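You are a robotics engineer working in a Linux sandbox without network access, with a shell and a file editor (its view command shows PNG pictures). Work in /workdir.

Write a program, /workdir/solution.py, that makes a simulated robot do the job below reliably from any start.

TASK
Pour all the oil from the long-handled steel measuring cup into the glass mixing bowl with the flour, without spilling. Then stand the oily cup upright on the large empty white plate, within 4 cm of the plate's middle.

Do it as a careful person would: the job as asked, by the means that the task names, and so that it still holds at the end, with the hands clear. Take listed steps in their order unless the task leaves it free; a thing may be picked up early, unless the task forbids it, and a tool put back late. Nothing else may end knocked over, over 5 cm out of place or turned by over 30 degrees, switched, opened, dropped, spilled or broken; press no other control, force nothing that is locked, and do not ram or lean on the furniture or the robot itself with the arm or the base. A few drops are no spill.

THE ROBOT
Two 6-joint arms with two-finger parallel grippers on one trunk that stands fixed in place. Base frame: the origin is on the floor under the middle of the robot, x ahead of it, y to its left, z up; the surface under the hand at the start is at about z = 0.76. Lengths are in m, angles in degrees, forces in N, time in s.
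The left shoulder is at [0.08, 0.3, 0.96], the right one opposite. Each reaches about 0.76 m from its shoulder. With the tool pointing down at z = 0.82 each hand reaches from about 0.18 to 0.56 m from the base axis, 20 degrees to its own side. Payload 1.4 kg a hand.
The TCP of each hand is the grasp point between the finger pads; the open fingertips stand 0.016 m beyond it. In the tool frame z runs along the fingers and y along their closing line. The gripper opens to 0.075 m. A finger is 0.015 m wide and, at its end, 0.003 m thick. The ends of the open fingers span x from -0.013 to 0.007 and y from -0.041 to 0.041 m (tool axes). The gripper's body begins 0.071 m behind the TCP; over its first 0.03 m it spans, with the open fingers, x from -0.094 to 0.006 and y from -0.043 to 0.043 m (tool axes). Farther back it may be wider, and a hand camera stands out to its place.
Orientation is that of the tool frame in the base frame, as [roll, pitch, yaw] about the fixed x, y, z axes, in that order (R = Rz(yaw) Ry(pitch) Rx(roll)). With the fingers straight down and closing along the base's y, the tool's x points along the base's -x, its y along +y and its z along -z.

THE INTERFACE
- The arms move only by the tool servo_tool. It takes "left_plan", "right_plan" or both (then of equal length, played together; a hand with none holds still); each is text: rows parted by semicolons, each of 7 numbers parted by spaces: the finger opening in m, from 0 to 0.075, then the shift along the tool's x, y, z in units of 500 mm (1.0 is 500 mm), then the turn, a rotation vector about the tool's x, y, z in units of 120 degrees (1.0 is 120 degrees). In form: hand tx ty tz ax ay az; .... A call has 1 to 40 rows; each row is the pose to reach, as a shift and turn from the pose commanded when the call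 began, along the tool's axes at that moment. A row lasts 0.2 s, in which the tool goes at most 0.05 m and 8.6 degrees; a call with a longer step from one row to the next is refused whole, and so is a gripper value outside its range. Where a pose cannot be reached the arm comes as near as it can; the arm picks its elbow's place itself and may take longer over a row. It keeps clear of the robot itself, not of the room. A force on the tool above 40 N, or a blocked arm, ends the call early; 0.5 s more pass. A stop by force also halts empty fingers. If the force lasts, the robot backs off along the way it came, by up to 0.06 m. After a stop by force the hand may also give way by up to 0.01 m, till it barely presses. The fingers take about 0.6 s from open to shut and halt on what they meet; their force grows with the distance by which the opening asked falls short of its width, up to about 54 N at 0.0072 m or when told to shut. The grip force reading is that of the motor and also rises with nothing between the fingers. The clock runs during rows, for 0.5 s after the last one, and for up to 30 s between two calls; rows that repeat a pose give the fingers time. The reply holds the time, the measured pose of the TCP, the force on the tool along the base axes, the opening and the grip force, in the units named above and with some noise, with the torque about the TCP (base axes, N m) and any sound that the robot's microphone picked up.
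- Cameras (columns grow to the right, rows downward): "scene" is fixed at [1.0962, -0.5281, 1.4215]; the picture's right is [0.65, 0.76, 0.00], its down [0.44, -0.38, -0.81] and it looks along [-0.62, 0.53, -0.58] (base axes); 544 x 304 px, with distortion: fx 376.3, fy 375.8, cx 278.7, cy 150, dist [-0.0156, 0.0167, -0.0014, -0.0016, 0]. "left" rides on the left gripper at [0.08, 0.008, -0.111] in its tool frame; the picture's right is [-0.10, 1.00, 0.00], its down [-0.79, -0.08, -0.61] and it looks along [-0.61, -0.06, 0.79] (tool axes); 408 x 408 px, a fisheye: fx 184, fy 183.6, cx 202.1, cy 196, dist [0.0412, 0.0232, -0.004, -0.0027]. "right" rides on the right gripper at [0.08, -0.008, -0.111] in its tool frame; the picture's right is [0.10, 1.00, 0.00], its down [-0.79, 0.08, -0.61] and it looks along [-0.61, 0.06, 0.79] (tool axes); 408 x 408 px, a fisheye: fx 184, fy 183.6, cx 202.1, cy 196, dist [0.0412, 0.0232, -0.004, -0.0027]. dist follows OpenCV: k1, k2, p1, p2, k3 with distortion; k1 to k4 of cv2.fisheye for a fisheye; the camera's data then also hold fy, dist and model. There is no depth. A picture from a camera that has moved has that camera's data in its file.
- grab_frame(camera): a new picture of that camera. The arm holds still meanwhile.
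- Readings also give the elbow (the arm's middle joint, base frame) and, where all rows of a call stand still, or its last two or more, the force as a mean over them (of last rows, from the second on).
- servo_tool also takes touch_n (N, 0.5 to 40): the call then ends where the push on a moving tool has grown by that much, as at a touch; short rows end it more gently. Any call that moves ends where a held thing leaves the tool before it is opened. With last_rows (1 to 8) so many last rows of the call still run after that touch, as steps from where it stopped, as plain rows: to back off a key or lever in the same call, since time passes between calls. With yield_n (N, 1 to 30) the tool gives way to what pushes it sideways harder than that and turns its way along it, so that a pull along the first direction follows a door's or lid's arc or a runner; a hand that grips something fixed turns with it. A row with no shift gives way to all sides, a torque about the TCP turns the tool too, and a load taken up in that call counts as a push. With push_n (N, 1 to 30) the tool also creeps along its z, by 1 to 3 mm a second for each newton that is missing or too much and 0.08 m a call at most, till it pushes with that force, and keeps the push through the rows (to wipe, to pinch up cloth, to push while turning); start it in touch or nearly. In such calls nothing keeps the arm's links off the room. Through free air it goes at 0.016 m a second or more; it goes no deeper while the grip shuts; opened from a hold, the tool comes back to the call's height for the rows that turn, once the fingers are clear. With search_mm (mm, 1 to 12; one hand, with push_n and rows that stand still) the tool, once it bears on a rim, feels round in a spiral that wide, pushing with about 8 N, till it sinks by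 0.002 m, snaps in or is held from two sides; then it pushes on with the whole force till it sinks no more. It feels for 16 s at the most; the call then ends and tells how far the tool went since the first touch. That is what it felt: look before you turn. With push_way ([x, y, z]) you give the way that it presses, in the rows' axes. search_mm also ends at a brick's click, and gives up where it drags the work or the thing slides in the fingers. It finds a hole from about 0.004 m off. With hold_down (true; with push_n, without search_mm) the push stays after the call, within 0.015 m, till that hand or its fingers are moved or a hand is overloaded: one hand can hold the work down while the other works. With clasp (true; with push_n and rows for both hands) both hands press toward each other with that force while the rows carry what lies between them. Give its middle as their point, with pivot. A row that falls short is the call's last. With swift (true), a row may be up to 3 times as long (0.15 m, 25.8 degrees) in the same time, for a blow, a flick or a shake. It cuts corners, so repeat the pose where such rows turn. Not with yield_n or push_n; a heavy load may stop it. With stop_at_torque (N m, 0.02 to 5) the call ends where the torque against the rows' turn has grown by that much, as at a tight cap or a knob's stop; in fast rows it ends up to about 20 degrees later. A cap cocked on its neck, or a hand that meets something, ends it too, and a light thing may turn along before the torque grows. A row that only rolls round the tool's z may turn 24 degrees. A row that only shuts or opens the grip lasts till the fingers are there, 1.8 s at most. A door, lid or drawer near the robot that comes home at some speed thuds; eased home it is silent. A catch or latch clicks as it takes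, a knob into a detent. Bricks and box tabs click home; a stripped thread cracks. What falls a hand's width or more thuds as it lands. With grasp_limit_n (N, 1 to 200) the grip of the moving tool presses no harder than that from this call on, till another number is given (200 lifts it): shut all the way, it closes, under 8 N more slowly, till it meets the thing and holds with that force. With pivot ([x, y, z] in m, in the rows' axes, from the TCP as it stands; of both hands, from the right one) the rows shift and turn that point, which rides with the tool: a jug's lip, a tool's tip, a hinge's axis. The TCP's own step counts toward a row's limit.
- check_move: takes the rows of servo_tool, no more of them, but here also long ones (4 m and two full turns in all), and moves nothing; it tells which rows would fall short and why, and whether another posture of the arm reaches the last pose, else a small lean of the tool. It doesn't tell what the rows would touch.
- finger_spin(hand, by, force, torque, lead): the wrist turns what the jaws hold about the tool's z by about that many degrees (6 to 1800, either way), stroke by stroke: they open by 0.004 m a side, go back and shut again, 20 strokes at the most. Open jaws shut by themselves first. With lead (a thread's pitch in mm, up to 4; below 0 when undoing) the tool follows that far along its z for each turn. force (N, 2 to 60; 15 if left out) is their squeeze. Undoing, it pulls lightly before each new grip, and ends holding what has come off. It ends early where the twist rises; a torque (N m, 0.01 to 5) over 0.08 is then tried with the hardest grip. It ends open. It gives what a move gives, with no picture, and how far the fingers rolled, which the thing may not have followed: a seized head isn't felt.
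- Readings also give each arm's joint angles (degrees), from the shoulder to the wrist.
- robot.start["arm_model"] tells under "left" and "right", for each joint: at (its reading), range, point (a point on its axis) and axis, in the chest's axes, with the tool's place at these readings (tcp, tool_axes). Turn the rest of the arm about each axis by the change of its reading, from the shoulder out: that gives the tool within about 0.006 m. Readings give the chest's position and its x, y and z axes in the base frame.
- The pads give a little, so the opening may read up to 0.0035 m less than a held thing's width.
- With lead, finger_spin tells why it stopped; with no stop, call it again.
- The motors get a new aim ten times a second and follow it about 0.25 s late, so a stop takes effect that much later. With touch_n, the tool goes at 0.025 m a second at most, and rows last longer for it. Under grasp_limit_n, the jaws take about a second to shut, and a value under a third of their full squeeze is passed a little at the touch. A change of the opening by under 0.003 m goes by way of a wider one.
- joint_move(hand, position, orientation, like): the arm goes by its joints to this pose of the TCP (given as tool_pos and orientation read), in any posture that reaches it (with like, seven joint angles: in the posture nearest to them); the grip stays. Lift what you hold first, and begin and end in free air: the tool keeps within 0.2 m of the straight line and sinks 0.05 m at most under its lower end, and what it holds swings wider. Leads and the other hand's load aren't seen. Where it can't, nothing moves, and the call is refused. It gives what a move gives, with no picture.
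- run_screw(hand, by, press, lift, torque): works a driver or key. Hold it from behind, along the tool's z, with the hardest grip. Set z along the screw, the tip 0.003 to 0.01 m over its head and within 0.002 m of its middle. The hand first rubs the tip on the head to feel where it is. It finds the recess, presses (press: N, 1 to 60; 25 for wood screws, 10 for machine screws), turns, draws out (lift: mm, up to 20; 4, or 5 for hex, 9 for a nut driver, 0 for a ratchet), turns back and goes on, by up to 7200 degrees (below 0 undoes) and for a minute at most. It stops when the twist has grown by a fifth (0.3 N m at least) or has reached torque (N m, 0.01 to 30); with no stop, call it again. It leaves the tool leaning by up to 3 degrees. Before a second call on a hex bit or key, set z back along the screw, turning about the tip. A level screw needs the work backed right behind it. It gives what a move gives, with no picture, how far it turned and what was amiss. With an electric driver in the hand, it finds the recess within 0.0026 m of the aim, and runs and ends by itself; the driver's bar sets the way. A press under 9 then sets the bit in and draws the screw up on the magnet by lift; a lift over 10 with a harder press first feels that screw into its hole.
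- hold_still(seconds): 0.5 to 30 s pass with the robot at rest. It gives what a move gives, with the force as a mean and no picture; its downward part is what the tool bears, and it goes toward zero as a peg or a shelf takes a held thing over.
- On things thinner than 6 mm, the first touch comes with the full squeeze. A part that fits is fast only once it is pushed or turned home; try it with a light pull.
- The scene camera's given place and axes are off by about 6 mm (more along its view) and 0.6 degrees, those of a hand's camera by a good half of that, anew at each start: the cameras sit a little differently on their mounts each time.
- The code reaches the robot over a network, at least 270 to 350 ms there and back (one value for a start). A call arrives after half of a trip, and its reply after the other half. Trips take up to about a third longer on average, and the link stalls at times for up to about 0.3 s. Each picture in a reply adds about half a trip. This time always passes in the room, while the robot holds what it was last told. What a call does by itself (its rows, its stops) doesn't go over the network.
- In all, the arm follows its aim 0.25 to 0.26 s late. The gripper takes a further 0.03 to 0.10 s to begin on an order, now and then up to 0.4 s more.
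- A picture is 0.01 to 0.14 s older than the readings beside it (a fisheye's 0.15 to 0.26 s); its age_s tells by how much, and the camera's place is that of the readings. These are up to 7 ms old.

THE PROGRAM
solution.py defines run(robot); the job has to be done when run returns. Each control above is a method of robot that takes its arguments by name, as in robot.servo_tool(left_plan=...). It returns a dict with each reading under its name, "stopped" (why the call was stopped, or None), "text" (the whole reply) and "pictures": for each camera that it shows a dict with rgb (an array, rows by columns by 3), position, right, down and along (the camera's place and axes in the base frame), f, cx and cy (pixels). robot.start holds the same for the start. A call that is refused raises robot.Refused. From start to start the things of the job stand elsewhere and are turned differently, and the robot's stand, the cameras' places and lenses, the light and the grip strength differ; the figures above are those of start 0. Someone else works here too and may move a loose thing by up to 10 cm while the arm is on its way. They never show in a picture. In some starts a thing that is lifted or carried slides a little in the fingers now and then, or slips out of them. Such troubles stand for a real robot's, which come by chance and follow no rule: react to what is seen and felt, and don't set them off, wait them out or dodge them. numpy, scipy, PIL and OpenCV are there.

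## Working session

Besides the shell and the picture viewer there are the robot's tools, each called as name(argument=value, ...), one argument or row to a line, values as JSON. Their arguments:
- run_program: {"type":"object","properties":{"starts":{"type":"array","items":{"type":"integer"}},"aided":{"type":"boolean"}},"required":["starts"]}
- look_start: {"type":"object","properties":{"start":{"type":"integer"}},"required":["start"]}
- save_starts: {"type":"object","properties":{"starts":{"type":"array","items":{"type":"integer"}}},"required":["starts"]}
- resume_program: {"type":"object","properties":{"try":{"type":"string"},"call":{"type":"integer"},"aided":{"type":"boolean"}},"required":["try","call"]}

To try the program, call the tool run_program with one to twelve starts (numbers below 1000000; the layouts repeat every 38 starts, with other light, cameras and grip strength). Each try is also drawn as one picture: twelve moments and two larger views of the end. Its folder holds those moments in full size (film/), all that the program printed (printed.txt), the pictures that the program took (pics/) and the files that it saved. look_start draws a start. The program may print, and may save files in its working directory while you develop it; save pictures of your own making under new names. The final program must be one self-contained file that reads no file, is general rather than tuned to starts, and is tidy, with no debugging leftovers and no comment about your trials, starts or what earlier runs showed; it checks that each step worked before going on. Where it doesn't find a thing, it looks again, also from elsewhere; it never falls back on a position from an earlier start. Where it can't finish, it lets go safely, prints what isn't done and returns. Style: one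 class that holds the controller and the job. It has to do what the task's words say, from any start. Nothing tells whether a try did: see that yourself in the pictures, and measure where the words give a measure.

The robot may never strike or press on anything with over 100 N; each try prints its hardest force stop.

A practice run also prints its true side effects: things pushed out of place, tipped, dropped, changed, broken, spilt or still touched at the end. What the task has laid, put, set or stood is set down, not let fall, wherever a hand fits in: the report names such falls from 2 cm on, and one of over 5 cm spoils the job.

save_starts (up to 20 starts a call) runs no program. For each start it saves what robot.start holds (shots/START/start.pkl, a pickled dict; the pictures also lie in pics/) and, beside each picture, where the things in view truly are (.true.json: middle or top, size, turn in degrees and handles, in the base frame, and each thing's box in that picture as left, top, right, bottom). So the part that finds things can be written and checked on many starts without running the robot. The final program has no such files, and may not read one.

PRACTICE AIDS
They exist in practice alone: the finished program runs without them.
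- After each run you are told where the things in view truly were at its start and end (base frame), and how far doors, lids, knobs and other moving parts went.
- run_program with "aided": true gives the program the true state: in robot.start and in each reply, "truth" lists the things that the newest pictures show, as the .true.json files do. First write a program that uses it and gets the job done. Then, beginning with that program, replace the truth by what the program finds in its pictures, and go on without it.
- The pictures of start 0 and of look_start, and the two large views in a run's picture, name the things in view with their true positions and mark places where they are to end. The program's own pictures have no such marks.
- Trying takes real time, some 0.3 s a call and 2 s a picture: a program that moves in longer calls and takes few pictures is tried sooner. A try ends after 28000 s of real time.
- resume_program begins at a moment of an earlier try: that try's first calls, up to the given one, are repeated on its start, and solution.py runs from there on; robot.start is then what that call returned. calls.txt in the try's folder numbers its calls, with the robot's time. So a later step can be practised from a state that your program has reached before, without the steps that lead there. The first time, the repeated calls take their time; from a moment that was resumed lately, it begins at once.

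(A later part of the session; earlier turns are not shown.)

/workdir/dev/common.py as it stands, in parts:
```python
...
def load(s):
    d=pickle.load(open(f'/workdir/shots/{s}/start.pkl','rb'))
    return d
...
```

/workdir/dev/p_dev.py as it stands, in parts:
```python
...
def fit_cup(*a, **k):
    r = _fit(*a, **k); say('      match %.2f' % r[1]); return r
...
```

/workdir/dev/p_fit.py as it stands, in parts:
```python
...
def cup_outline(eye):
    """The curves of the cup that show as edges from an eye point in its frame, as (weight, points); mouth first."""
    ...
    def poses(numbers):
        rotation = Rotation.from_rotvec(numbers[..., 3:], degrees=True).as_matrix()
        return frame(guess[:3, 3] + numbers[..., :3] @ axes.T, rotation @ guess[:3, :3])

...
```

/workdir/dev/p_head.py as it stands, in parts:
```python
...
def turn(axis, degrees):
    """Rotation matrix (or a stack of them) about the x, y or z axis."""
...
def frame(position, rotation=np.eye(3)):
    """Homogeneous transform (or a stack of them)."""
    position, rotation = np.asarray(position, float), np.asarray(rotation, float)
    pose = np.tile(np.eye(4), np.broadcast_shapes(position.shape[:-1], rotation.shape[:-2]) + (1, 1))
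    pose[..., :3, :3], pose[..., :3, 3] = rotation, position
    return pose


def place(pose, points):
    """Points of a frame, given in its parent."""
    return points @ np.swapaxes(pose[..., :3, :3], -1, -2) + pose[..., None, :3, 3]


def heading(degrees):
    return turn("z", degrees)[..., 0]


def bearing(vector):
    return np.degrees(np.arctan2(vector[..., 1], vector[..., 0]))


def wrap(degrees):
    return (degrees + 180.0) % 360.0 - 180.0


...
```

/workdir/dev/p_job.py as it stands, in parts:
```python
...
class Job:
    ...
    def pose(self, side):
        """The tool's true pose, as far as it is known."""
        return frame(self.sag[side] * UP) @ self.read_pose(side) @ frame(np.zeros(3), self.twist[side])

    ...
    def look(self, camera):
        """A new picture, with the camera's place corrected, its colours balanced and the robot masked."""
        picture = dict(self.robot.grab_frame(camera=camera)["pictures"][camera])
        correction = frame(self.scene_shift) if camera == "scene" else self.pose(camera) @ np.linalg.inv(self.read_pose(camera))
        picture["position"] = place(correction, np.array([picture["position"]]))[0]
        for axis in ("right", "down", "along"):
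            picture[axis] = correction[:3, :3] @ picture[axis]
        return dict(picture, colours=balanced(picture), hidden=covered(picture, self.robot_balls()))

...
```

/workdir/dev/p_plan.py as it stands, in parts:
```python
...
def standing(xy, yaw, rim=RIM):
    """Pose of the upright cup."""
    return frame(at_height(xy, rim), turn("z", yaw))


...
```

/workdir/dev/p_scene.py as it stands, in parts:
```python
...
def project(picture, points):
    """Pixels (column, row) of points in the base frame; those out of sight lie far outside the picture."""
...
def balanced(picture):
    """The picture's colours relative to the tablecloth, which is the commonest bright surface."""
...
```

```bash
cd /workdir; cat > dev/tr.sh <<'EOF'
#!/bin/bash
# tr.sh run [from to]: compact trace
f=/workdir/runs/$1/trace.txt
if [ -n "$2" ]; then awk -v a=$2 -v b=$3 '{n=$1+0} ($1 ~ /^[0-9]+$/){cur=n} (cur>=a && cur<=b)' $f | sed -E 's/ F \[.*//; s/ +/ /g; s/\/follow//' | cut -c1-200
else grep -E "sight|snap|find_cup|STOP|match|take take|set_fingers|Error|held" $f | sed -E 's/ F \[.*//; s/ +/ /g; s/np.float64//; s/array//; s/ h \[.*//' | cut -c1-190; fi
EOF
chmod +x dev/tr.sh; dev/tr.sh 010_start10 | head -12; dev/tr.sh 010_start10 44 72; echo; dev/tr.sh 010_start5
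```

```text
 8 t16 find_cup (([577.3, 21.3, 812. ]), (136.5))
 8 t16 take take left handle az -44 tilt 54
 match 0.76
 11 t26 take sight True cup [578.3 18.4 812. ] 136.4 sag -9.0 twist [ 2.2 -0.8 -3. ] shift [ 1.1 -2.8 0. ] TRUE [550. 54. 786.] yaw 138.0 tilt 0
 match 0.75
 13 t29 take sight True cup [592.5 3.1 812. ] 138.2 sag 7.8 twist [ 4.3 2.8 -5.7] shift [ 15.3 -18.2 0. ] TRUE [550. 54. 786.] yaw 138.0 tilt 0
 17 t40 take/set_fingers l 5 pos [532.9 57.5 804.7] err [ 0.1 0.5 -0.2] [-0.1 0.1 0.2] op 15.5
 21 t45 snap believed [553.9 34.7 837.9] 138 tilt 0 TRUE [538. 51. 836.] yaw 140.0 tilt 0
 STOP 23 time_s: 50.0
 24 t52 set_fingers l 5 pos [445.1 40.2 910.7] err [ 0.6 0.8 -0.1] [-0. 0. 0.1] op 41.8
 29 t62 find_cup (([515.6, 36.1, 812. ]), (168.0))
 29 t62 take take left handle az -12 tilt 54
 44 t95 pour/travel l 13 pos [461.3 -18.3 957.9] err [-3. 4.9 12.7] [-0.8 -1.1 0.7] op 18.5
 45 t100 pour/travel l 18 pos [ 558.9 -193.3 946.8] err [ 4.8 -3.1 8.9] [0.3 0. 0.4] op 18.5
 46 t101 pour/travel/settle l 3 pos [ 552. -187.7 911.7] err [ -2.1 2.5 -26.2] [1.9 1.8 0.2] op 18.5
 47 t103 pour/travel/settle l 5 pos [ 553.5 -190.6 943.6] err [-0.6 -0.4 5.7] [-0.5 -0.7 -0.4] op 18.5
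 49 t103 pour snap believed [ 575.3 -225.5 933.1] 122 tilt 11 TRUE [ 580. -225. 925.] yaw 123.0 tilt 10 h [ 551. -182. 940.]
 50 t103 pour survey {'plate': [679.0, 207.0], 'bowl': [600.0, -289.0], 'dish': [472.0, -139.0], 'bottle': [423.0, -302.0]} missing set() TRUE [ 580. -225. 925.] yaw 123.0 tilt 10 h [ 551. -182. 940.]
 51 t108 pour/go l 5 pos [ 556.3 -194.5 937.3] err [ 1.1 -3.2 24.4] [-1.3 -1.7 -0.4] op 18.5
 52 t110 pour/go/settle l 5 pos [ 554.4 -191.6 910. ] err [-0.8 -0.3 -2.9] [-0.1 0.2 -0.1] op 18.5
 53 t112 pour l 7 pos [ 559.8 -188.1 903.5] err [ 1.2 0.7 -10.9] [ 0.4 1. -0.1] op 18.5
 54 t114 pour l 7 pos [ 559.6 -184.8 904.3] err [ -2.6 1.6 -11.9] [0.7 1. 0.4] op 18.5
 55 t116 pour l 7 pos [ 566. -184.8 917.6] err [ 0.3 -0.5 -0.7] [ 0.5 -0.2 -0.2] op 18.5
 56 t120 pour l 11 pos [ 570.9 -183.1 922.3] err [ 1.1 -1. 1.3] [-0.2 -0. -0.4] op 18.5
 57 t122 pour l 11 pos [ 575.8 -182.5 938.2] err [ 2. -2.2 14.1] [-1.3 -1.1 -0.2] op 18.4
 58 t126 pour l 11 pos [ 578.4 -179.8 937.5] err [ 0.7 -1. 10.2] [-0.8 -0.8 0.4] op 17.8
 59 t129 pour l 11 pos [ 581. -180.1 937. ] err [-0.3 -2.3 6.3] [-0.4 -0.2 0. ] op 17.8
 60 t132 pour l 11 pos [ 584.4 -177.3 928.9] err [-0.2 -0.2 -5.2] [0.5 0.2 0.2] op 17.8
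 61 t135 pour l 11 pos [ 588.9 -177.7 937.4] err [ 1.4 -1. -0.1] [-0.1 0. -0.2] op 17.9
 63 t142 pour l 8 pos [ 583.6 -175.2 919.2] err [ 0.4 2.1 -13.4] [ 0.8 -0.5 0. ] op 17.9
 64 t145 pour l 9 pos [ 577.1 -174.8 920. ] err [-1.1 3.9 -7.8] [ 0.9 0.9 -0. ] op 17.9
 65 t148 pour l 8 pos [ 570.2 -180.9 925. ] err [-2.5 -0.1 1.8] [-0.3 -0.3 0.3] op 17.9
 66 t150 pour l 8 pos [ 566.1 -185.4 929.3] err [-0.8 -1.8 10.2] [-0.5 -0.4 -0.5] op 17.9
 67 t152 pour l 8 pos [ 562.2 -187.5 929.7] err [ 1.2 -0.3 14.1] [-0.9 -1. 0.1] op 17.9
 68 t155 pour l 8 pos [ 555.5 -193.3 913.2] err [ 0.3 -2. 0.3] [0. 0.1 0.1] op 17.9
 69 t157 pour/go l 4 pos [ 552.8 -188.4 914.7] err [ -1.3 1.8 -23.2] [ 1.1 1.6 -0.1] op 17.9
 70 t158 pour/go/settle l 4 pos [ 553.2 -189.5 940.5] err [-0.9 0.7 2.6] [-0.1 0.1 -0. ] op 17.9
 72 t158 snap believed [ 575.1 -224.2 929.5] 122 tilt 10 TRUE [ 578. -225. 921.] yaw 123.0 tilt 9 h [ 550. -181. 937.]

 8 t14 find_cup (([722.7, 16.1, 812. ]), (57.00000000000001))
 8 t14 take take left rim az -33 tilt 61
 match 0.76
 12 t30 take sight True cup [718.8 17.2 812. ] 52.9 sag 10.7 twist [-1.7 -3.5 3.1] shift [-3.8 1.1 0. ] TRUE [740. 43. 786.] yaw 57.0 tilt 0
 match 0.78
 16 t36 take sight True cup [721.8 17.8 812. ] 54.1 sag 9.9 twist [-1.8 -2.8 3.2] shift [-0.9 1.7 0. ] TRUE [740. 43. 786.] yaw 57.0 tilt 0
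 27 t55 take/set_fingers l 5 pos [701.8 -11.9 813.2] err [-18.8 9.2 -60.2] [3.8 7.6 0.3] op 8.3
 34 t66 snap believed [734.2 59.3 816.4] 54 tilt 3 TRUE [746. 39. 812.] yaw 52.0 tilt 21
 40 t86 set_aside snap believed [571.8 69.4 832.6] 90 tilt 0 TRUE [580. 63. 826.] yaw 87.0 tilt 27
 50 t99 set_aside snap believed [578.2 66.6 797.9] 90 tilt 1 TRUE [586. 58. 793.] yaw 87.0 tilt 27
 51 t102 set_aside/let_go/set_fingers l 5 pos [580.7 -10. 812. ] err [-2. 1.3 -3.7] [0.6 0.7 0.1] op 42.0
 57 t114 find_cup (([598.9, 21.5, 812. ]), (76.5))
 57 t114 take take left rim az -87 tilt 42
 match 0.64
 63 t132 take sight True cup [594.8 24.8 812. ] 77.2 sag -0.0 twist [-2.8 0.2 3.9] shift [-5.1 4.9 0. ] TRUE [601. 51. 786.] yaw 77.0 tilt 0
 match 0.61
 66 t136 take sight True cup [595. 28. 812.] 77.1 sag -0.6 twist [-2. -0.1 3.2] shift [-4.8 8.1 0. ] TRUE [601. 51. 786.] yaw 77.0 tilt 0
 70 t145 take/set_fingers l 5 pos [564.7 19.4 804.8] err [ 2.7 -1. -0.2] [ 0.1 -1. -0.1] op 5.3
 75 t151 snap believed [599.5 73.5 836.9] 77 tilt 0 TRUE [588. 61. 834.] yaw 87.0 tilt 4
 STOP 77 time_s: 157.1
 78 t159 set_fingers l 5 pos [508.7 46.6 928.9] err [-1.4 0.6 -1.7] [ 0.3 0.5 -0.2] op 41.6
 84 t170 find_cup (([527.8, 38.5, 812. ]), (99.0))
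 84 t170 take take left handle az -81 tilt 54
 match 0.60
 88 t180 take sight True cup [521.6 26.2 812. ] 99.8 sag 6.7 twist [-1.1 -0.6 1.9] shift [-11. -4.2 0. ] TRUE [516. 62. 786.] yaw 99.0 tilt 0
 match 0.54
 91 t184 take sight False cup [521.6 26.2 812. ] 99.8 sag 6.7 twist [-1.1 -0.6 1.9] shift [-11. -4.2 0. ] TRUE [516. 62. 786.] yaw 99.0 tilt 0
 95 t192 find_cup (([521.8, 26.4, 812. ]), (99.0))
 95 t192 take take left handle az -81 tilt 54
 match 0.62
 99 t202 take sight True cup [522.4 26.4 812. ] 100.2 sag 6.7 twist [-1.2 -1.1 2. ] shift [-10.3 -4.2 0. ] TRUE [516. 62. 786.] yaw 99.0 tilt 0
 match 0.55
101 t205 take sight False cup [522.4 26.4 812. ] 100.2 sag 6.7 twist [-1.2 -1.1 2. ] shift [-10.3 -4.2 0. ] TRUE [516. 62. 786.] yaw 99.0 tilt 0
105 t214 find_cup (([522.3, 26.3, 812. ]), (99.0))
105 t214 take take left handle az -81 tilt 54
 match 0.61
109 t224 take sight True cup [521.1 25. 812. ] 100.3 sag 9.3 twist [-0.6 -0.5 1.3] shift [-11.5 -5.6 0. ] TRUE [516. 62. 786.] yaw 99.0 tilt 0
 match 0.55
111 t226 take sight True cup [521.8 25.2 812. ] 99.4 sag 9.5 twist [-0.6 -0.8 1.3] shift [-10.9 -5.4 0. ] TRUE [516. 62. 786.] yaw 99.0 tilt 0
116 t236 take/set_fingers l 5 pos [507.9 106.5 802. ] err [ 0.8 -0.2 -0.2] [ 0.1 -0.2 0. ] op 17.2
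120 t241 snap believed [508.8 72.5 833.3] 100 tilt 1 TRUE [506. 65. 835.] yaw 100.0 tilt 1
126 t255 pour snap believed [ 581.5 -223.4 923.2] 123 tilt 10 TRUE [ 573. -232. 931.] yaw 123.0 tilt 13
149 t307 snap believed [ 580.9 -223.4 922.3] 123 tilt 10 TRUE [ 568. -231. 928.] yaw 123.0 tilt 10
155 t318 set_on_plate snap believed [558.3 192. 867.8] 168 tilt 1 TRUE [551. 187. 876.] yaw 168.0 tilt 4
167 t335 set_on_plate snap believed [575.9 190.5 786.2] 168 tilt 1 TRUE [569. 187. 795.] yaw 168.0 tilt 3
168 t338 set_on_plate/let_go/set_fingers l 5 pos [536.8 198.9 801.9] err [-1.1 0.3 -1.4] [0.1 0.5 0. ] op 41.6
173 t346 find_cup (([608.3, 180.1, 818. ]), (168.0))
```

View /workdir/runs/010_start10/film.png

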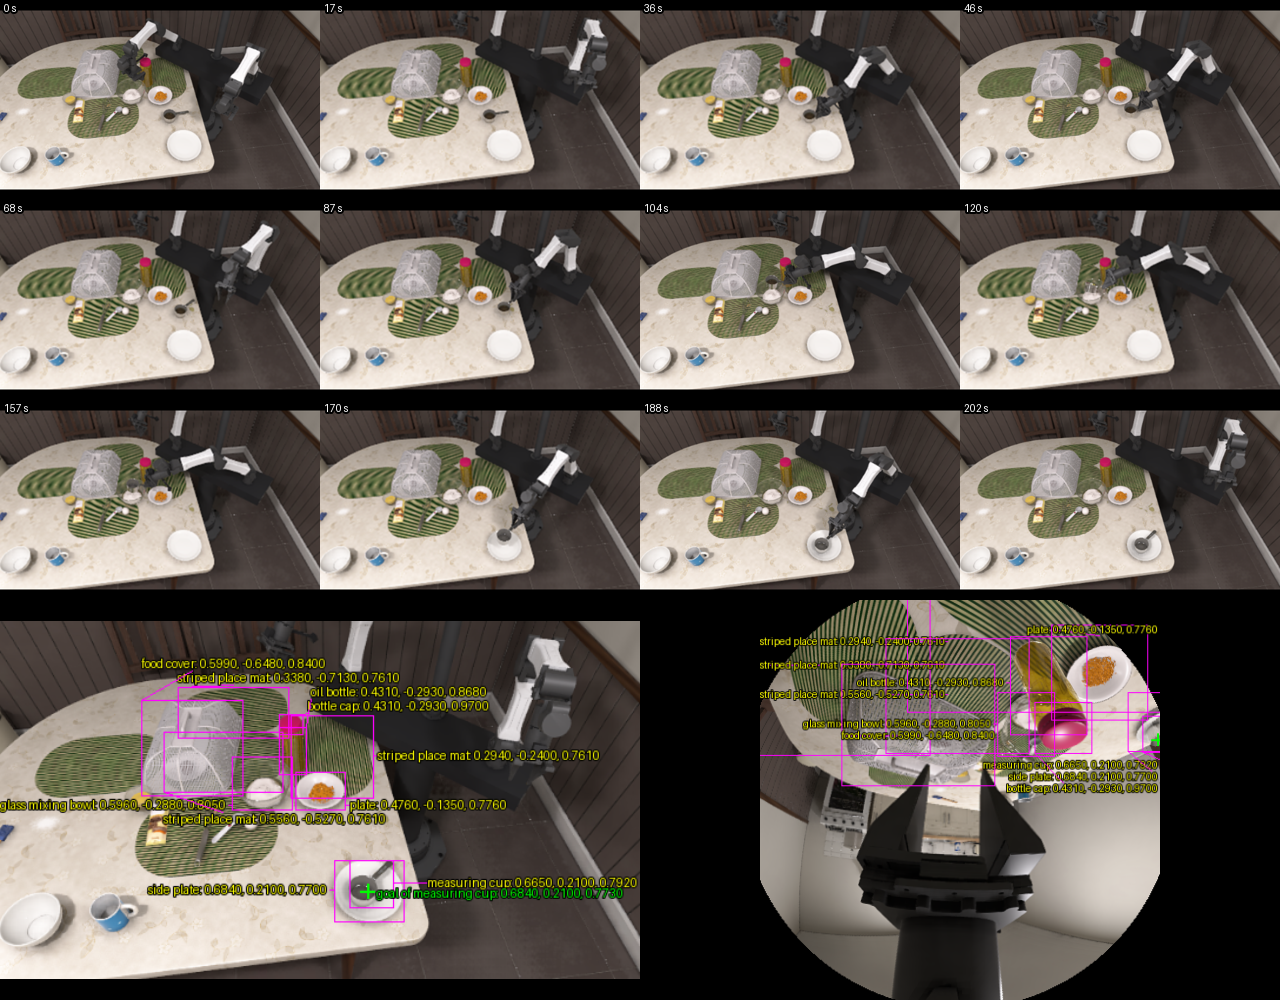

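```bash
cd /workdir; cat > dev/logs.py <<'EOF'
import pickle,numpy as np,cv2,glob,os
def L(run): return pickle.load(open(f'/workdir/runs/{run}/log.pkl','rb'))
def pic(e): return list(e['out']['pictures'].values())[0]
def tcup(e):
    c=[t for t in e['out'].get('truth',[]) if t['name']=='measuring cup']; return c[0] if c else None
def zoom(p,c,r,S=400,flip=None):
    k=S/(2*r); M=np.array([[k,0,-k*(c[0]-r)],[0,k,-k*(c[1]-r)]]); im=cv2.warpAffine(np.ascontiguousarray(p['rgb'][...,::-1]),M,(S,S),flags=cv2.INTER_CUBIC)
    return np.ascontiguousarray(im[::-1,::-1]) if p['model']=='fisheye' else im
def label(im,t):
    im=np.ascontiguousarray(im); cv2.putText(im,t,(3,14),0,.45,(0,0,0),3); cv2.putText(im,t,(3,14),0,.45,(0,255,255),1); return im
def sheet(I,n=4,f='/workdir/out/a.png'):
    I=list(I)+[0*I[0]]*(-len(I)%n); cv2.imwrite(f,np.vstack([np.hstack(I[k:k+n]) for k in range(0,len(I),n)]))
EOF
dev/tr.sh 010_start10 17 26; dev/tr.sh 010_start5 75 79;  cd dev; python3 - <<'EOF'
from logs import *
l=L('010_start10'); print(l[23]['out']['text']); print(l[23]['kw']['left_plan'].replace(';','\n'))
l5=L('010_start5'); print(l5[77]['out']['text'])
I=[]
for run,l,ns in(('10',l,[11,20,21,29,33,35,36,37,42,43,90,91,92,93,97]),('5',l5,[33,34,39,40,49,50,57,63,84,88])):
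  for e in l[1:]:
    if e['call']=='grab_frame' and e['n'] in ns:
        p=pic(e); c=tcup(e); b=c['box'] if c else [150,100,250,200]
        I.append(label(zoom(p,((b[0]+b[2])/2,(b[1]+b[3])/2),90 if p['model']=='fisheye' else 50),f"{run} {e['n']} {'/'.join(e['stack'][1:])}"))
sheet(I[:16])
EOF
```

```text
 17 t40 take/set_fingers l 5 pos [532.9 57.5 804.7] err [ 0.1 0.5 -0.2] [-0.1 0.1 0.2] op 15.5
 18 t43 take/go l 11 pos [515.5 65.3 828.5] err [-10.3 4.8 -25.5] [1.9 4. 0.1] op 15.5
 19 t45 take/go/settle l 5 pos [525.1 60.2 855.9] err [-0.7 -0.3 1.9] [ 0.1 -0.2 0.2] op 15.5
 21 t45 snap believed [553.9 34.7 837.9] 138 tilt 0 TRUE [538. 51. 836.] yaw 140.0 tilt 0 h [501. 83. 860.]
 22 t45 survey {'plate': [695.0, 190.0], 'bowl': [614.0, -308.0], 'dish': [488.0, -156.0], 'bottle': [440.0, -317.0]} missing set() TRUE [538. 51. 836.] yaw 140.0 tilt 0 h [501. 83. 860.]
 STOP 23 time_s: 50.0
left_tool_pos: [0.4445, 0.0394, 0.903]
left_orientation: [161.6, 62.1, 120.7]
left_wrist_force: [-4.6, 2.2, 0.8]
left_torque: [-0.08, 0.01, 0.01]
left_opening: 0.0001
left_grasp_force: 44.1
left_joint angles: [33.6, 13.3, 0.0, 132.4, -29.2, 85.4, -11.8]
left_elbow: [0.1267, 0.2558, 1.218]
right_tool_pos: [0.3273, -0.4204, 1.0796]
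right_orientation: [-179.9, 30.1, 159.9]
right_wrist_fo
 24 t52 set_fingers l 5 pos [445.1 40.2 910.7] err [ 0.6 0.8 -0.1] [-0. 0. 0.1] op 41.8
 25 t55 go l 11 pos [ 425.3 55.4 1003.3] err [ 0.9 1.2 -7.4] [0.4 0.6 0.2] op 41.8
 75 t151 snap believed [599.5 73.5 836.9] 77 tilt 0 TRUE [588. 61. 834.] yaw 87.0 tilt 4 h [592. 110. 856.]
 76 t151 survey {'plate': [599.0, 200.0], 'bowl': [604.0, -262.0], 'dish': [482.0, -112.0], 'bottle': [440.0, -265.0]} missing set() TRUE [588. 61. 834.] yaw 87.0 tilt 4 h [592. 110. 856.]
 STOP 77 time_s: 157.1
left_tool_pos: [0.5101, 0.046, 0.9312]
left_orientation: [-177.5, 44.0, 107.9]
left_wrist_force: [-3.5, 1.1, -0.8]
left_torque: [0.06, -0.05, 0.02]
left_opening: 0.0
left_grasp_force: 45.7
left_joint angles: [21.8, 36.5, 0.0, 73.3, 40.5, 55.8, -42.1]
left_elbow: [0.2258, 0.2337, 1.1717]
right_tool_pos: [0.3247, -0.4205, 1.0788]
right_orientation: [-179.6, 29.7, 160.0]
right_wrist_for
 78 t159 set_fingers l 5 pos [508.7 46.6 928.9] err [-1.4 0.6 -1.7] [ 0.3 0.5 -0.2] op 41.6
 79 t162 go l 11 pos [ 489. 57.5 1015.3] err [ 2.1 -1.4 -13.6] [ 0.8 1.4 -0. ] op 41.6
time_s: 50.0
left_tool_pos: [0.4445, 0.0394, 0.903]
left_orientation: [161.6, 62.1, 120.7]
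left_wrist_force: [-4.6, 2.2, 0.8]
left_torque: [-0.08, 0.01, 0.01]
left_opening: 0.0001
left_grasp_force: 44.1
left_joint angles: [33.6, 13.3, 0.0, 132.4, -29.2, 85.4, -11.8]
left_elbow: [0.1267, 0.2558, 1.218]
right_tool_pos: [0.3273, -0.4204, 1.0796]
right_orientation: [-179.9, 30.1, 159.9]
right_wrist_force: [0.2, 0.5, 0.5]
right_torque: [0.01, 0.03, -0.02]
right_opening: 0.042
right_grasp_force: 0.0
right_joint angles: [-24.8, -9.8, 0.0, 92.7, 67.1, 87.8, -4.1]
right_elbow: [0.038, -0.2894, 1.2213]
left joints allow a turn about the tool's z of: [100.0, -130.0]
chest position: [0.0, -0.0, 0.9599]
chest axes: [[1.0, 0.0, 0.0], [0.0, 1.0, 0.0], [0.0, 0.0, 1.0]]
stopped in row 10 (left hand): the held thing left the tool; the commanded pose is now the measured one
0.00000 -0.00037 -0.00349 -0.00415 0.00021 -0.00065 0.00022
 0.00000 -0.00135 -0.01314 -0.01578 0.00080 -0.00246 0.00081
 0.00000 -0.00283 -0.02761 -0.03357 0.00171 -0.00524 0.00170
 0.00000 -0.00480 -0.04543 -0.05584 0.00291 -0.00881 0.00281
 0.00000 -0.00753 -0.06512 -0.08037 0.00434 -0.01296 0.00404
 0.00000 -0.01150 -0.08532 -0.10458 0.00594 -0.01751 0.00532
 0.00000 -0.01723 -0.10495 -0.12588 0.00766 -0.02226 0.00657
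 0.00000 -0.02511 -0.12326 -0.14215 0.00942 -0.02701 0.00776
 0.00000 -0.03509 -0.13984 -0.15224 0.01116 -0.03156 0.00882
 0.00000 -0.04659 -0.15440 -0.15622 0.01278 -0.03573 0.00973
 0.00000 -0.05844 -0.16669 -0.15538 0.01421 -0.03930 0.01047
 0.00000 -0.06903 -0.17628 -0.15189 0.01534 -0.04210 0.01101
 0.00000 -0.07658 -0.18256 -0.14826 0.01609 -0.04392 0.01135
 0.00000 -0.07939 -0.18482 -0.14670 0.01636 -0.04457 0.01147
 0.00000 -0.07939 -0.18482 -0.14670 0.01636 -0.04457 0.01147
time_s: 157.1
left_tool_pos: [0.5101, 0.046, 0.9312]
left_orientation: [-177.5, 44.0, 107.9]
left_wrist_force: [-3.5, 1.1, -0.8]
left_torque: [0.06, -0.05, 0.02]
left_opening: 0.0
left_grasp_force: 45.7
left_joint angles: [21.8, 36.5, 0.0, 73.3, 40.5, 55.8, -42.1]
left_elbow: [0.2258, 0.2337, 1.1717]
right_tool_pos: [0.3247, -0.4205, 1.0788]
right_orientation: [-179.6, 29.7, 160.0]
right_wrist_force: [0.3, 0.4, -0.6]
right_torque: [0.01, 0.03, 0.0]
right_opening: 0.0417
right_grasp_force: 0.1
right_joint angles: [-25.0, -10.0, 0.0, 93.0, 67.4, 87.9, -4.3]
right_elbow: [0.0392, -0.2892, 1.221]
left joints allow a turn about the tool's z of: [70.0, -160.0]
chest position: [-0.0, 0.0001, 0.96]
chest axes: [[1.0, 0.0, 0.0], [0.0, 1.0, 0.0], [0.0, 0.0, 1.0]]
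stopped in row 9 (left hand): the held thing left the tool; the commanded pose is now the measured oneTraceback (most recent call last):
  File "<stdin>", line 8, in <module>
KeyError: 'box'
```

View /workdir/out/a.png

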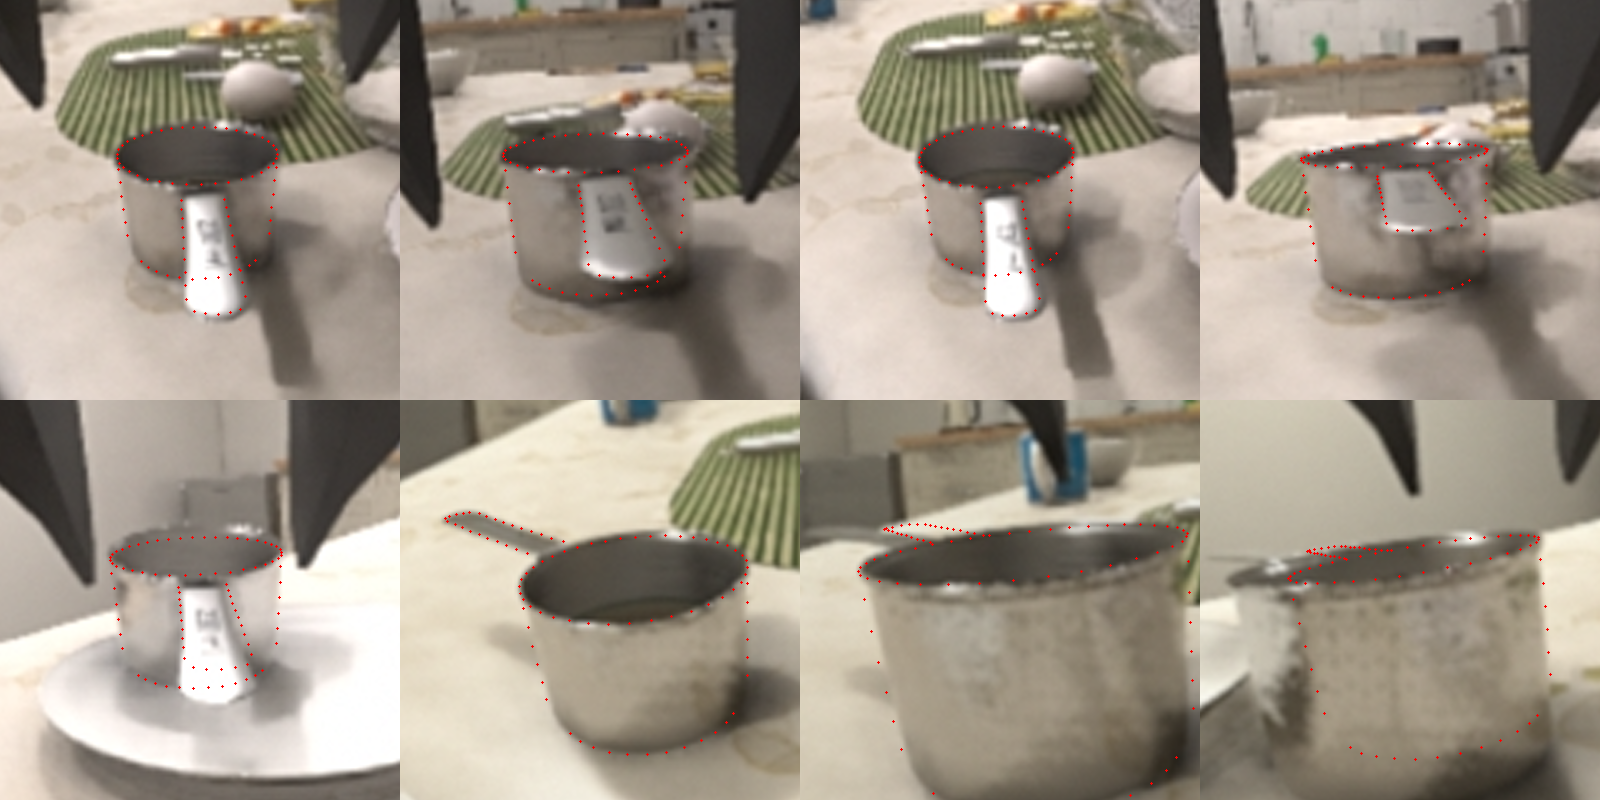

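```bash
cd /workdir/dev; cat >> logs.py <<'EOF'
exec(''.join(open('/workdir/dev/'+f).read() for f in ('p_head.py','p_scene.py','p_fit.py','p_arm.py','p_plan.py')))
np.set_printoptions(precision=1,suppress=True,linewidth=200)
def cupzoom(e,run='',r=None,S=400):
    p=pic(e); c=tcup(e)
    px=project(p,np.array([c['centre']]))[0] if c else np.array([200,150])
    return label(zoom(p,px,r or (90 if p['model']=='fisheye' else 45),S),f"{run} {e['n']} {'/'.join(e['stack'][1:])}")
def frames(l): return [e for e in l[1:] if e['call']=='grab_frame']
EOF
python3 - <<'EOF'
from logs import *
l=L('010_start10');l5=L('010_start5')
print([e['n'] for e in frames(l)],[e['n'] for e in frames(l5)])
I=[cupzoom(e,'10') for e in frames(l) if e['n'] in(11,13,20,26,29,33,35,41,42,93,94,97)]+[cupzoom(e,'5') for e in frames(l5) if e['n'] in(33,39,54,63,74,80,88,91)]
sheet(I[:20],5)
EOF
```

```text
[8, 11, 13, 20, 21, 22, 26, 29, 32, 34, 41, 42, 43, 48, 49, 50, 71, 72, 73, 78, 79, 80, 89, 90, 94, 97] [8, 12, 16, 33, 34, 35, 39, 40, 49, 50, 54, 57, 63, 66, 74, 75, 76, 80, 84, 88, 91, 95, 99, 101, 105, 109, 111, 119, 120, 121, 125, 126, 127, 148, 149, 150, 154, 155, 156, 166, 167, 170, 173]
```

View /workdir/out/a.png

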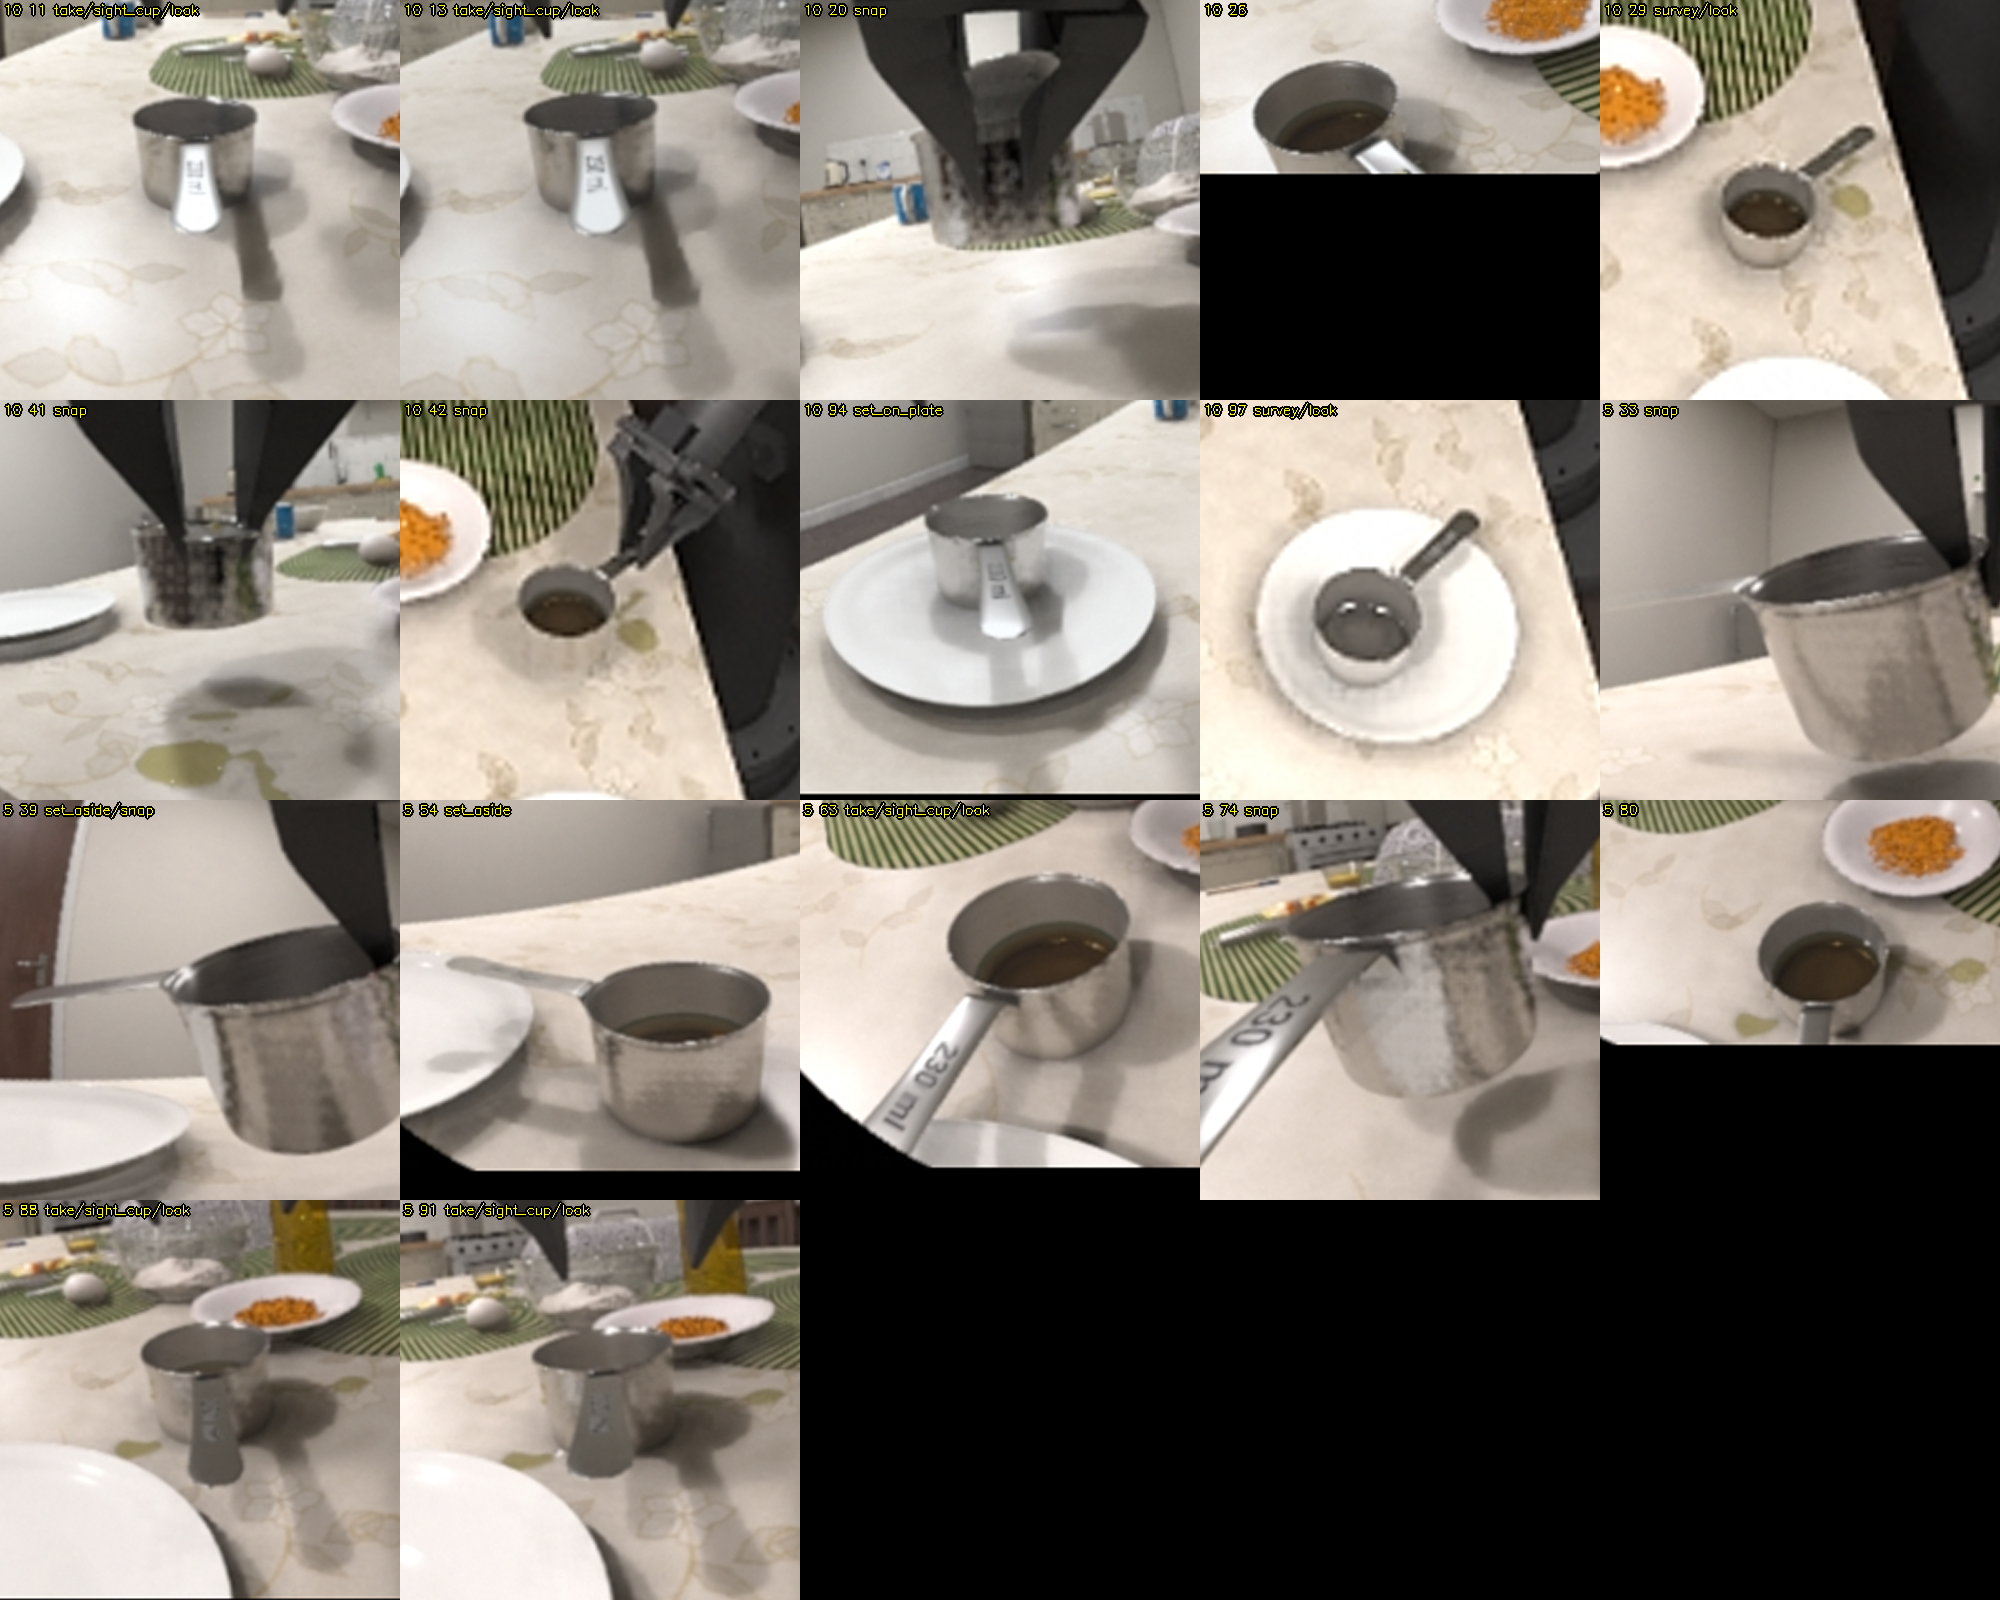

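```bash
cd /workdir/dev; cat >> logs.py <<'EOF'
def readpose(last,side): return frame(last[side+'_tool_pos'],Rotation.from_euler('xyz',last[side+'_orientation'],degrees=True).as_matrix())
def truecup(c): return standing(np.array(c['centre'])-.0435*heading(c['yaw']),c['yaw'],c['foot_top_z'][1])
def sights(pat='0[1-9]*'):
    out=[]
    for f in sorted(glob.glob(f'/workdir/runs/{pat}/log.pkl')):
        run=f.split('/')[-2]
        for e in frames(L(run)):
            if 'sight_cup' in e['stack'] and tcup(e):
                p=dict(pic(e)); p['colours']=balanced(p); side=e['kw']['camera']
                out.append(dict(run=run,n=e['n'],p=p,side=side,hand=readpose(e['last'],side),cup=truecup(tcup(e)),e=e))
    return out
def overlay(p,pose,r=60,S=400,curves=None):
    c=project(p,place(pose,np.array([[.02,0,-.015]])))[0]; k=S/(2*r)
    M=np.array([[k,0,-k*(c[0]-r)],[0,k,-k*(c[1]-r)]]); im=cv2.warpAffine(np.ascontiguousarray(p['rgb'][...,::-1]),M,(S,S),flags=cv2.INTER_CUBIC)
    for w,pts in curves or cup_outline((np.array(p['position'])-pose[:3,3])@pose[:3,:3]):
        for q in project(p,place(pose,pts)): cv2.circle(im,tuple(int(round(v)) for v in M@[*q,1]),1,(0,0,255),-1)
    return np.ascontiguousarray(im[::-1,::-1]) if p['model']=='fisheye' else im
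EOF
cat > t_fit1.py <<'EOF'
from logs import *
import sys
S=sights('010*'); I=[]
for s in S:
    known=s['cup']
    def doubt(poses):
        return 0.003 * ((np.linalg.norm(poses[..., :2, 2], axis=-1) / 0.05) ** 2 + ((poses[..., 2, 3] - known[2, 3]) / 0.015) ** 2 + (wrap(bearing(poses[..., :3, 0]) - bearing(known[:3, 0])) / 5) ** 2)
    T,m=fit_cup(s['p'],known,.045,doubt)
    A=turn('z',bearing(s['hand'][:3,2]))
    print(s['run'][4:],s['n'],s['side'][0],'%.2f'%m,'d',(T[:3,3]-known[:3,3])@A*1e3,'rot',Rotation.from_matrix(T[:3,:3]@known[:3,:3].T).as_rotvec(degrees=True)@A,'camh %.0f'%(1e3*(s['p']['position'][2]-.812)))
    I.append(label(overlay(s['p'],T,55,330),f"{s['run'][4:]} {s['n']} {m:.2f}"))
sheet(I[:30],6); sheet(I[30:],6,'/workdir/out/b.png')
EOF
python3 t_fit1.py
```

```text
start0 11 l 0.80 d [-3.1 -8.7 11.6] rot [-0.2  1.  -3.2] camh 89
start0 13 l 0.78 d [-2.  -8.7 10.9] rot [-0.2  0.7 -2.7] camh 75
start0 51 l 0.62 d [ 0.7 -5.1 10.4] rot [ 0.8 -1.3  0.5] camh 153
start0 54 l 0.59 d [ 36.7   6.5 -45. ] rot [-0.1  9.1  0. ] camh 115
start0 90 l 0.66 d [ 4.6 -1.7  4.3] rot [ 3.5 -0.5  0.4] camh 109
start0 93 l 0.61 d [ 6.5 -2.6  3.2] rot [ 4.4 -1.3 -0. ] camh 75
start1 10 l 0.53 d [-10.1  -5.2   8.3] rot [ 2.   2.5 -2. ] camh 88
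start1 16 l 0.60 d [-8.3 -5.1  7.7] rot [ 1.9  2.3 -1.7] camh 90
start1 18 l 0.56 d [ 54.7 -49.9  33.7] rot [-7.6  2.3  8.4] camh 83
start10 11 l 0.76 d [ 0.4 -2.1  8.1] rot [ 3.7  0.9 -1.6] camh 91
start10 13 l 0.75 d [25.2 -0.2 -0.2] rot [ 6.5 -2.9  0.1] camh 78
start10 32 l 0.70 d [-8.6 -3.7 10.3] rot [ 2.2  0.9 -0.2] camh 78
start10 34 l 0.70 d [-7.7 -2.6 10.3] rot [ 1.8  0.6 -0.5] camh 77
start11 12 l 0.61 d [-7.6 -6.9 -5.1] rot [-1.2  0.2  3.5] camh 103
start11 15 l 0.64 d [-8.1 -4.7 -5.8] rot [-2.6  0.9  2.6] camh 68
start11 51 l 0.57 d [-14.9 -11.6   2.7] rot [-3.1  2.6  1.5] camh 101
start11 53 l 0.56 d [-15.1 -10.5   3.1] rot [-3.2  2.7 -1. ] camh 88
start11 91 l 0.65 d [ -6.9 -10.2  -1.5] rot [-2.4  0.8  0.7] camh 108
start11 93 l 0.58 d [ 67.8 -53.   -0.6] rot [-2.2 -1.1 -3.2] camh 83
start33 11 r 0.72 d [ -1.2  -5.4 -10.1] rot [-3.3  3.1 -1.2] camh 124
start33 17 r 0.74 d [ 3.4  5.5 -4.9] rot [-3.9  2.9 -2.1] camh 97
start33 40 r 0.76 d [ 4.5  4.2 18.2] rot [ 0.1  1.  -1.5] camh 125
start33 44 r 0.74 d [-0.6 -5.9 -8.9] rot [-2.6  4.5 -1.8] camh 113
start33 93 l 0.58 d [ 8.1  5.3 13. ] rot [ 5.8 -2.6 -1.5] camh 105
start33 95 l 0.51 d [23.3  8.3  4.1] rot [ 5.1 -6.2  4.2] camh 87
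start33 103 l 0.58 d [ 8.4  5.5 15.9] rot [ 5.3 -3.  -0. ] camh 114
start33 105 l 0.51 d [15.2  5.7  9.8] rot [ 7.2 -3.8  1.7] camh 80
start33 113 l 0.59 d [ 4.1 -0.3 20. ] rot [ 4.6 -3.5 -9.7] camh 103
start33 115 l 0.55 d [ 3.9  3.3 17.6] rot [ 4.6 -3.6  0. ] camh 88
start33 147 l 0.62 d [ 9.3  2.5 19.8] rot [ 6.4 -2.3 -2.3] camh 103
start33 150 l 0.49 d [-15.9 -20.4 -28.9] rot [ 0.4 -1.6  1. ] camh 76
start33 158 l 0.56 d [ 8.   1.2 21.4] rot [ 5.6 -1.2 -1.5] camh 91
start33 161 l 0.53 d [ 90.3 -55.   15.8] rot [-1.  -1.7 -5.5] camh 71
start33 169 l 0.60 d [ 8.7  1.2 21.6] rot [ 6.2 -1.3 -1.8] camh 95
start33 172 l 0.53 d [ 80.1 -53.2  18.1] rot [ 0.5 -1.5 -5.5] camh 72
start33 180 l 0.61 d [ 9.7  1.3 21.1] rot [ 5.8 -1.5 -1.8] camh 97
start33 183 l 0.53 d [ 92.  -56.   15.5] rot [-1.5 -1.9 -5.5] camh 72
start33 191 l 0.62 d [ 9.4  1.3 20.7] rot [ 6.1 -2.6 -2.2] camh 97
start33 194 l 0.50 d [ -9.6 -28.6 -36.4] rot [ 1.5 -2.5 -3.2] camh 67
start37 12 r 0.75 d [-0.5  1.9 10.9] rot [ 1.3 -1.  -0. ] camh 118
start37 15 r 0.71 d [-2.4 -2.5 11.8] rot [ 1.5 -0.1 -0.1] camh 99
start37 54 l 0.70 d [-9.8 -5.4 -0.1] rot [-1.9  0.8  2.4] camh 104
start37 56 l 0.72 d [-17.7  -3.3   2.9] rot [-2.2  1.9  7.5] camh 87
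start5 12 l 0.76 d [-10.2   3.5 -13.4] rot [-3.6  3.2 -3.9] camh 80
start5 16 l 0.77 d [ -5.2   7.9 -13.1] rot [-3.7  2.3 -2.4] camh 44
start5 63 l 0.64 d [-17.1  -3.3  -3.8] rot [-4.6 -0.3  1.7] camh 110
start5 66 l 0.61 d [-20.   -0.5  -2. ] rot [-3.5 -0.1  1.2] camh 90
start5 88 l 0.60 d [-8.1 -3.9 -8.2] rot [-1.8  0.5  1. ] camh 97
start5 91 l 0.54 d [ -5.2  -0.4 -11.4] rot [-1.1  0.4  0.9] camh 59
start5 99 l 0.62 d [-8.7 -2.8 -9.6] rot [-2.   1.   1.4] camh 85
start5 101 l 0.56 d [ -4.6  -1.2 -11.6] rot [-0.5  0.3  0.9] camh 64
start5 109 l 0.61 d [ -6.8  -2.8 -10.6] rot [-1.3  0.4  1.6] camh 87
start5 111 l 0.55 d [ -7.2  -1.3 -11. ] rot [-1.2  0.8  0.7] camh 62
start6 11 l 0.70 d [ 30.2  -0.4 -18. ] rot [ 1.5 -1.6  2. ] camh 80
start6 13 l 0.67 d [ 19.9   2.2 -10.8] rot [ 1.5 -1.1  1.5] camh 31
start6 74 l 0.59 d [-1.8 -2.4 -7.2] rot [-0.5 -0.6  3.4] camh 71
start6 77 l 0.59 d [ 32.3   0.2 -16.9] rot [ 2.2 -1.3  1.1] camh 53
```

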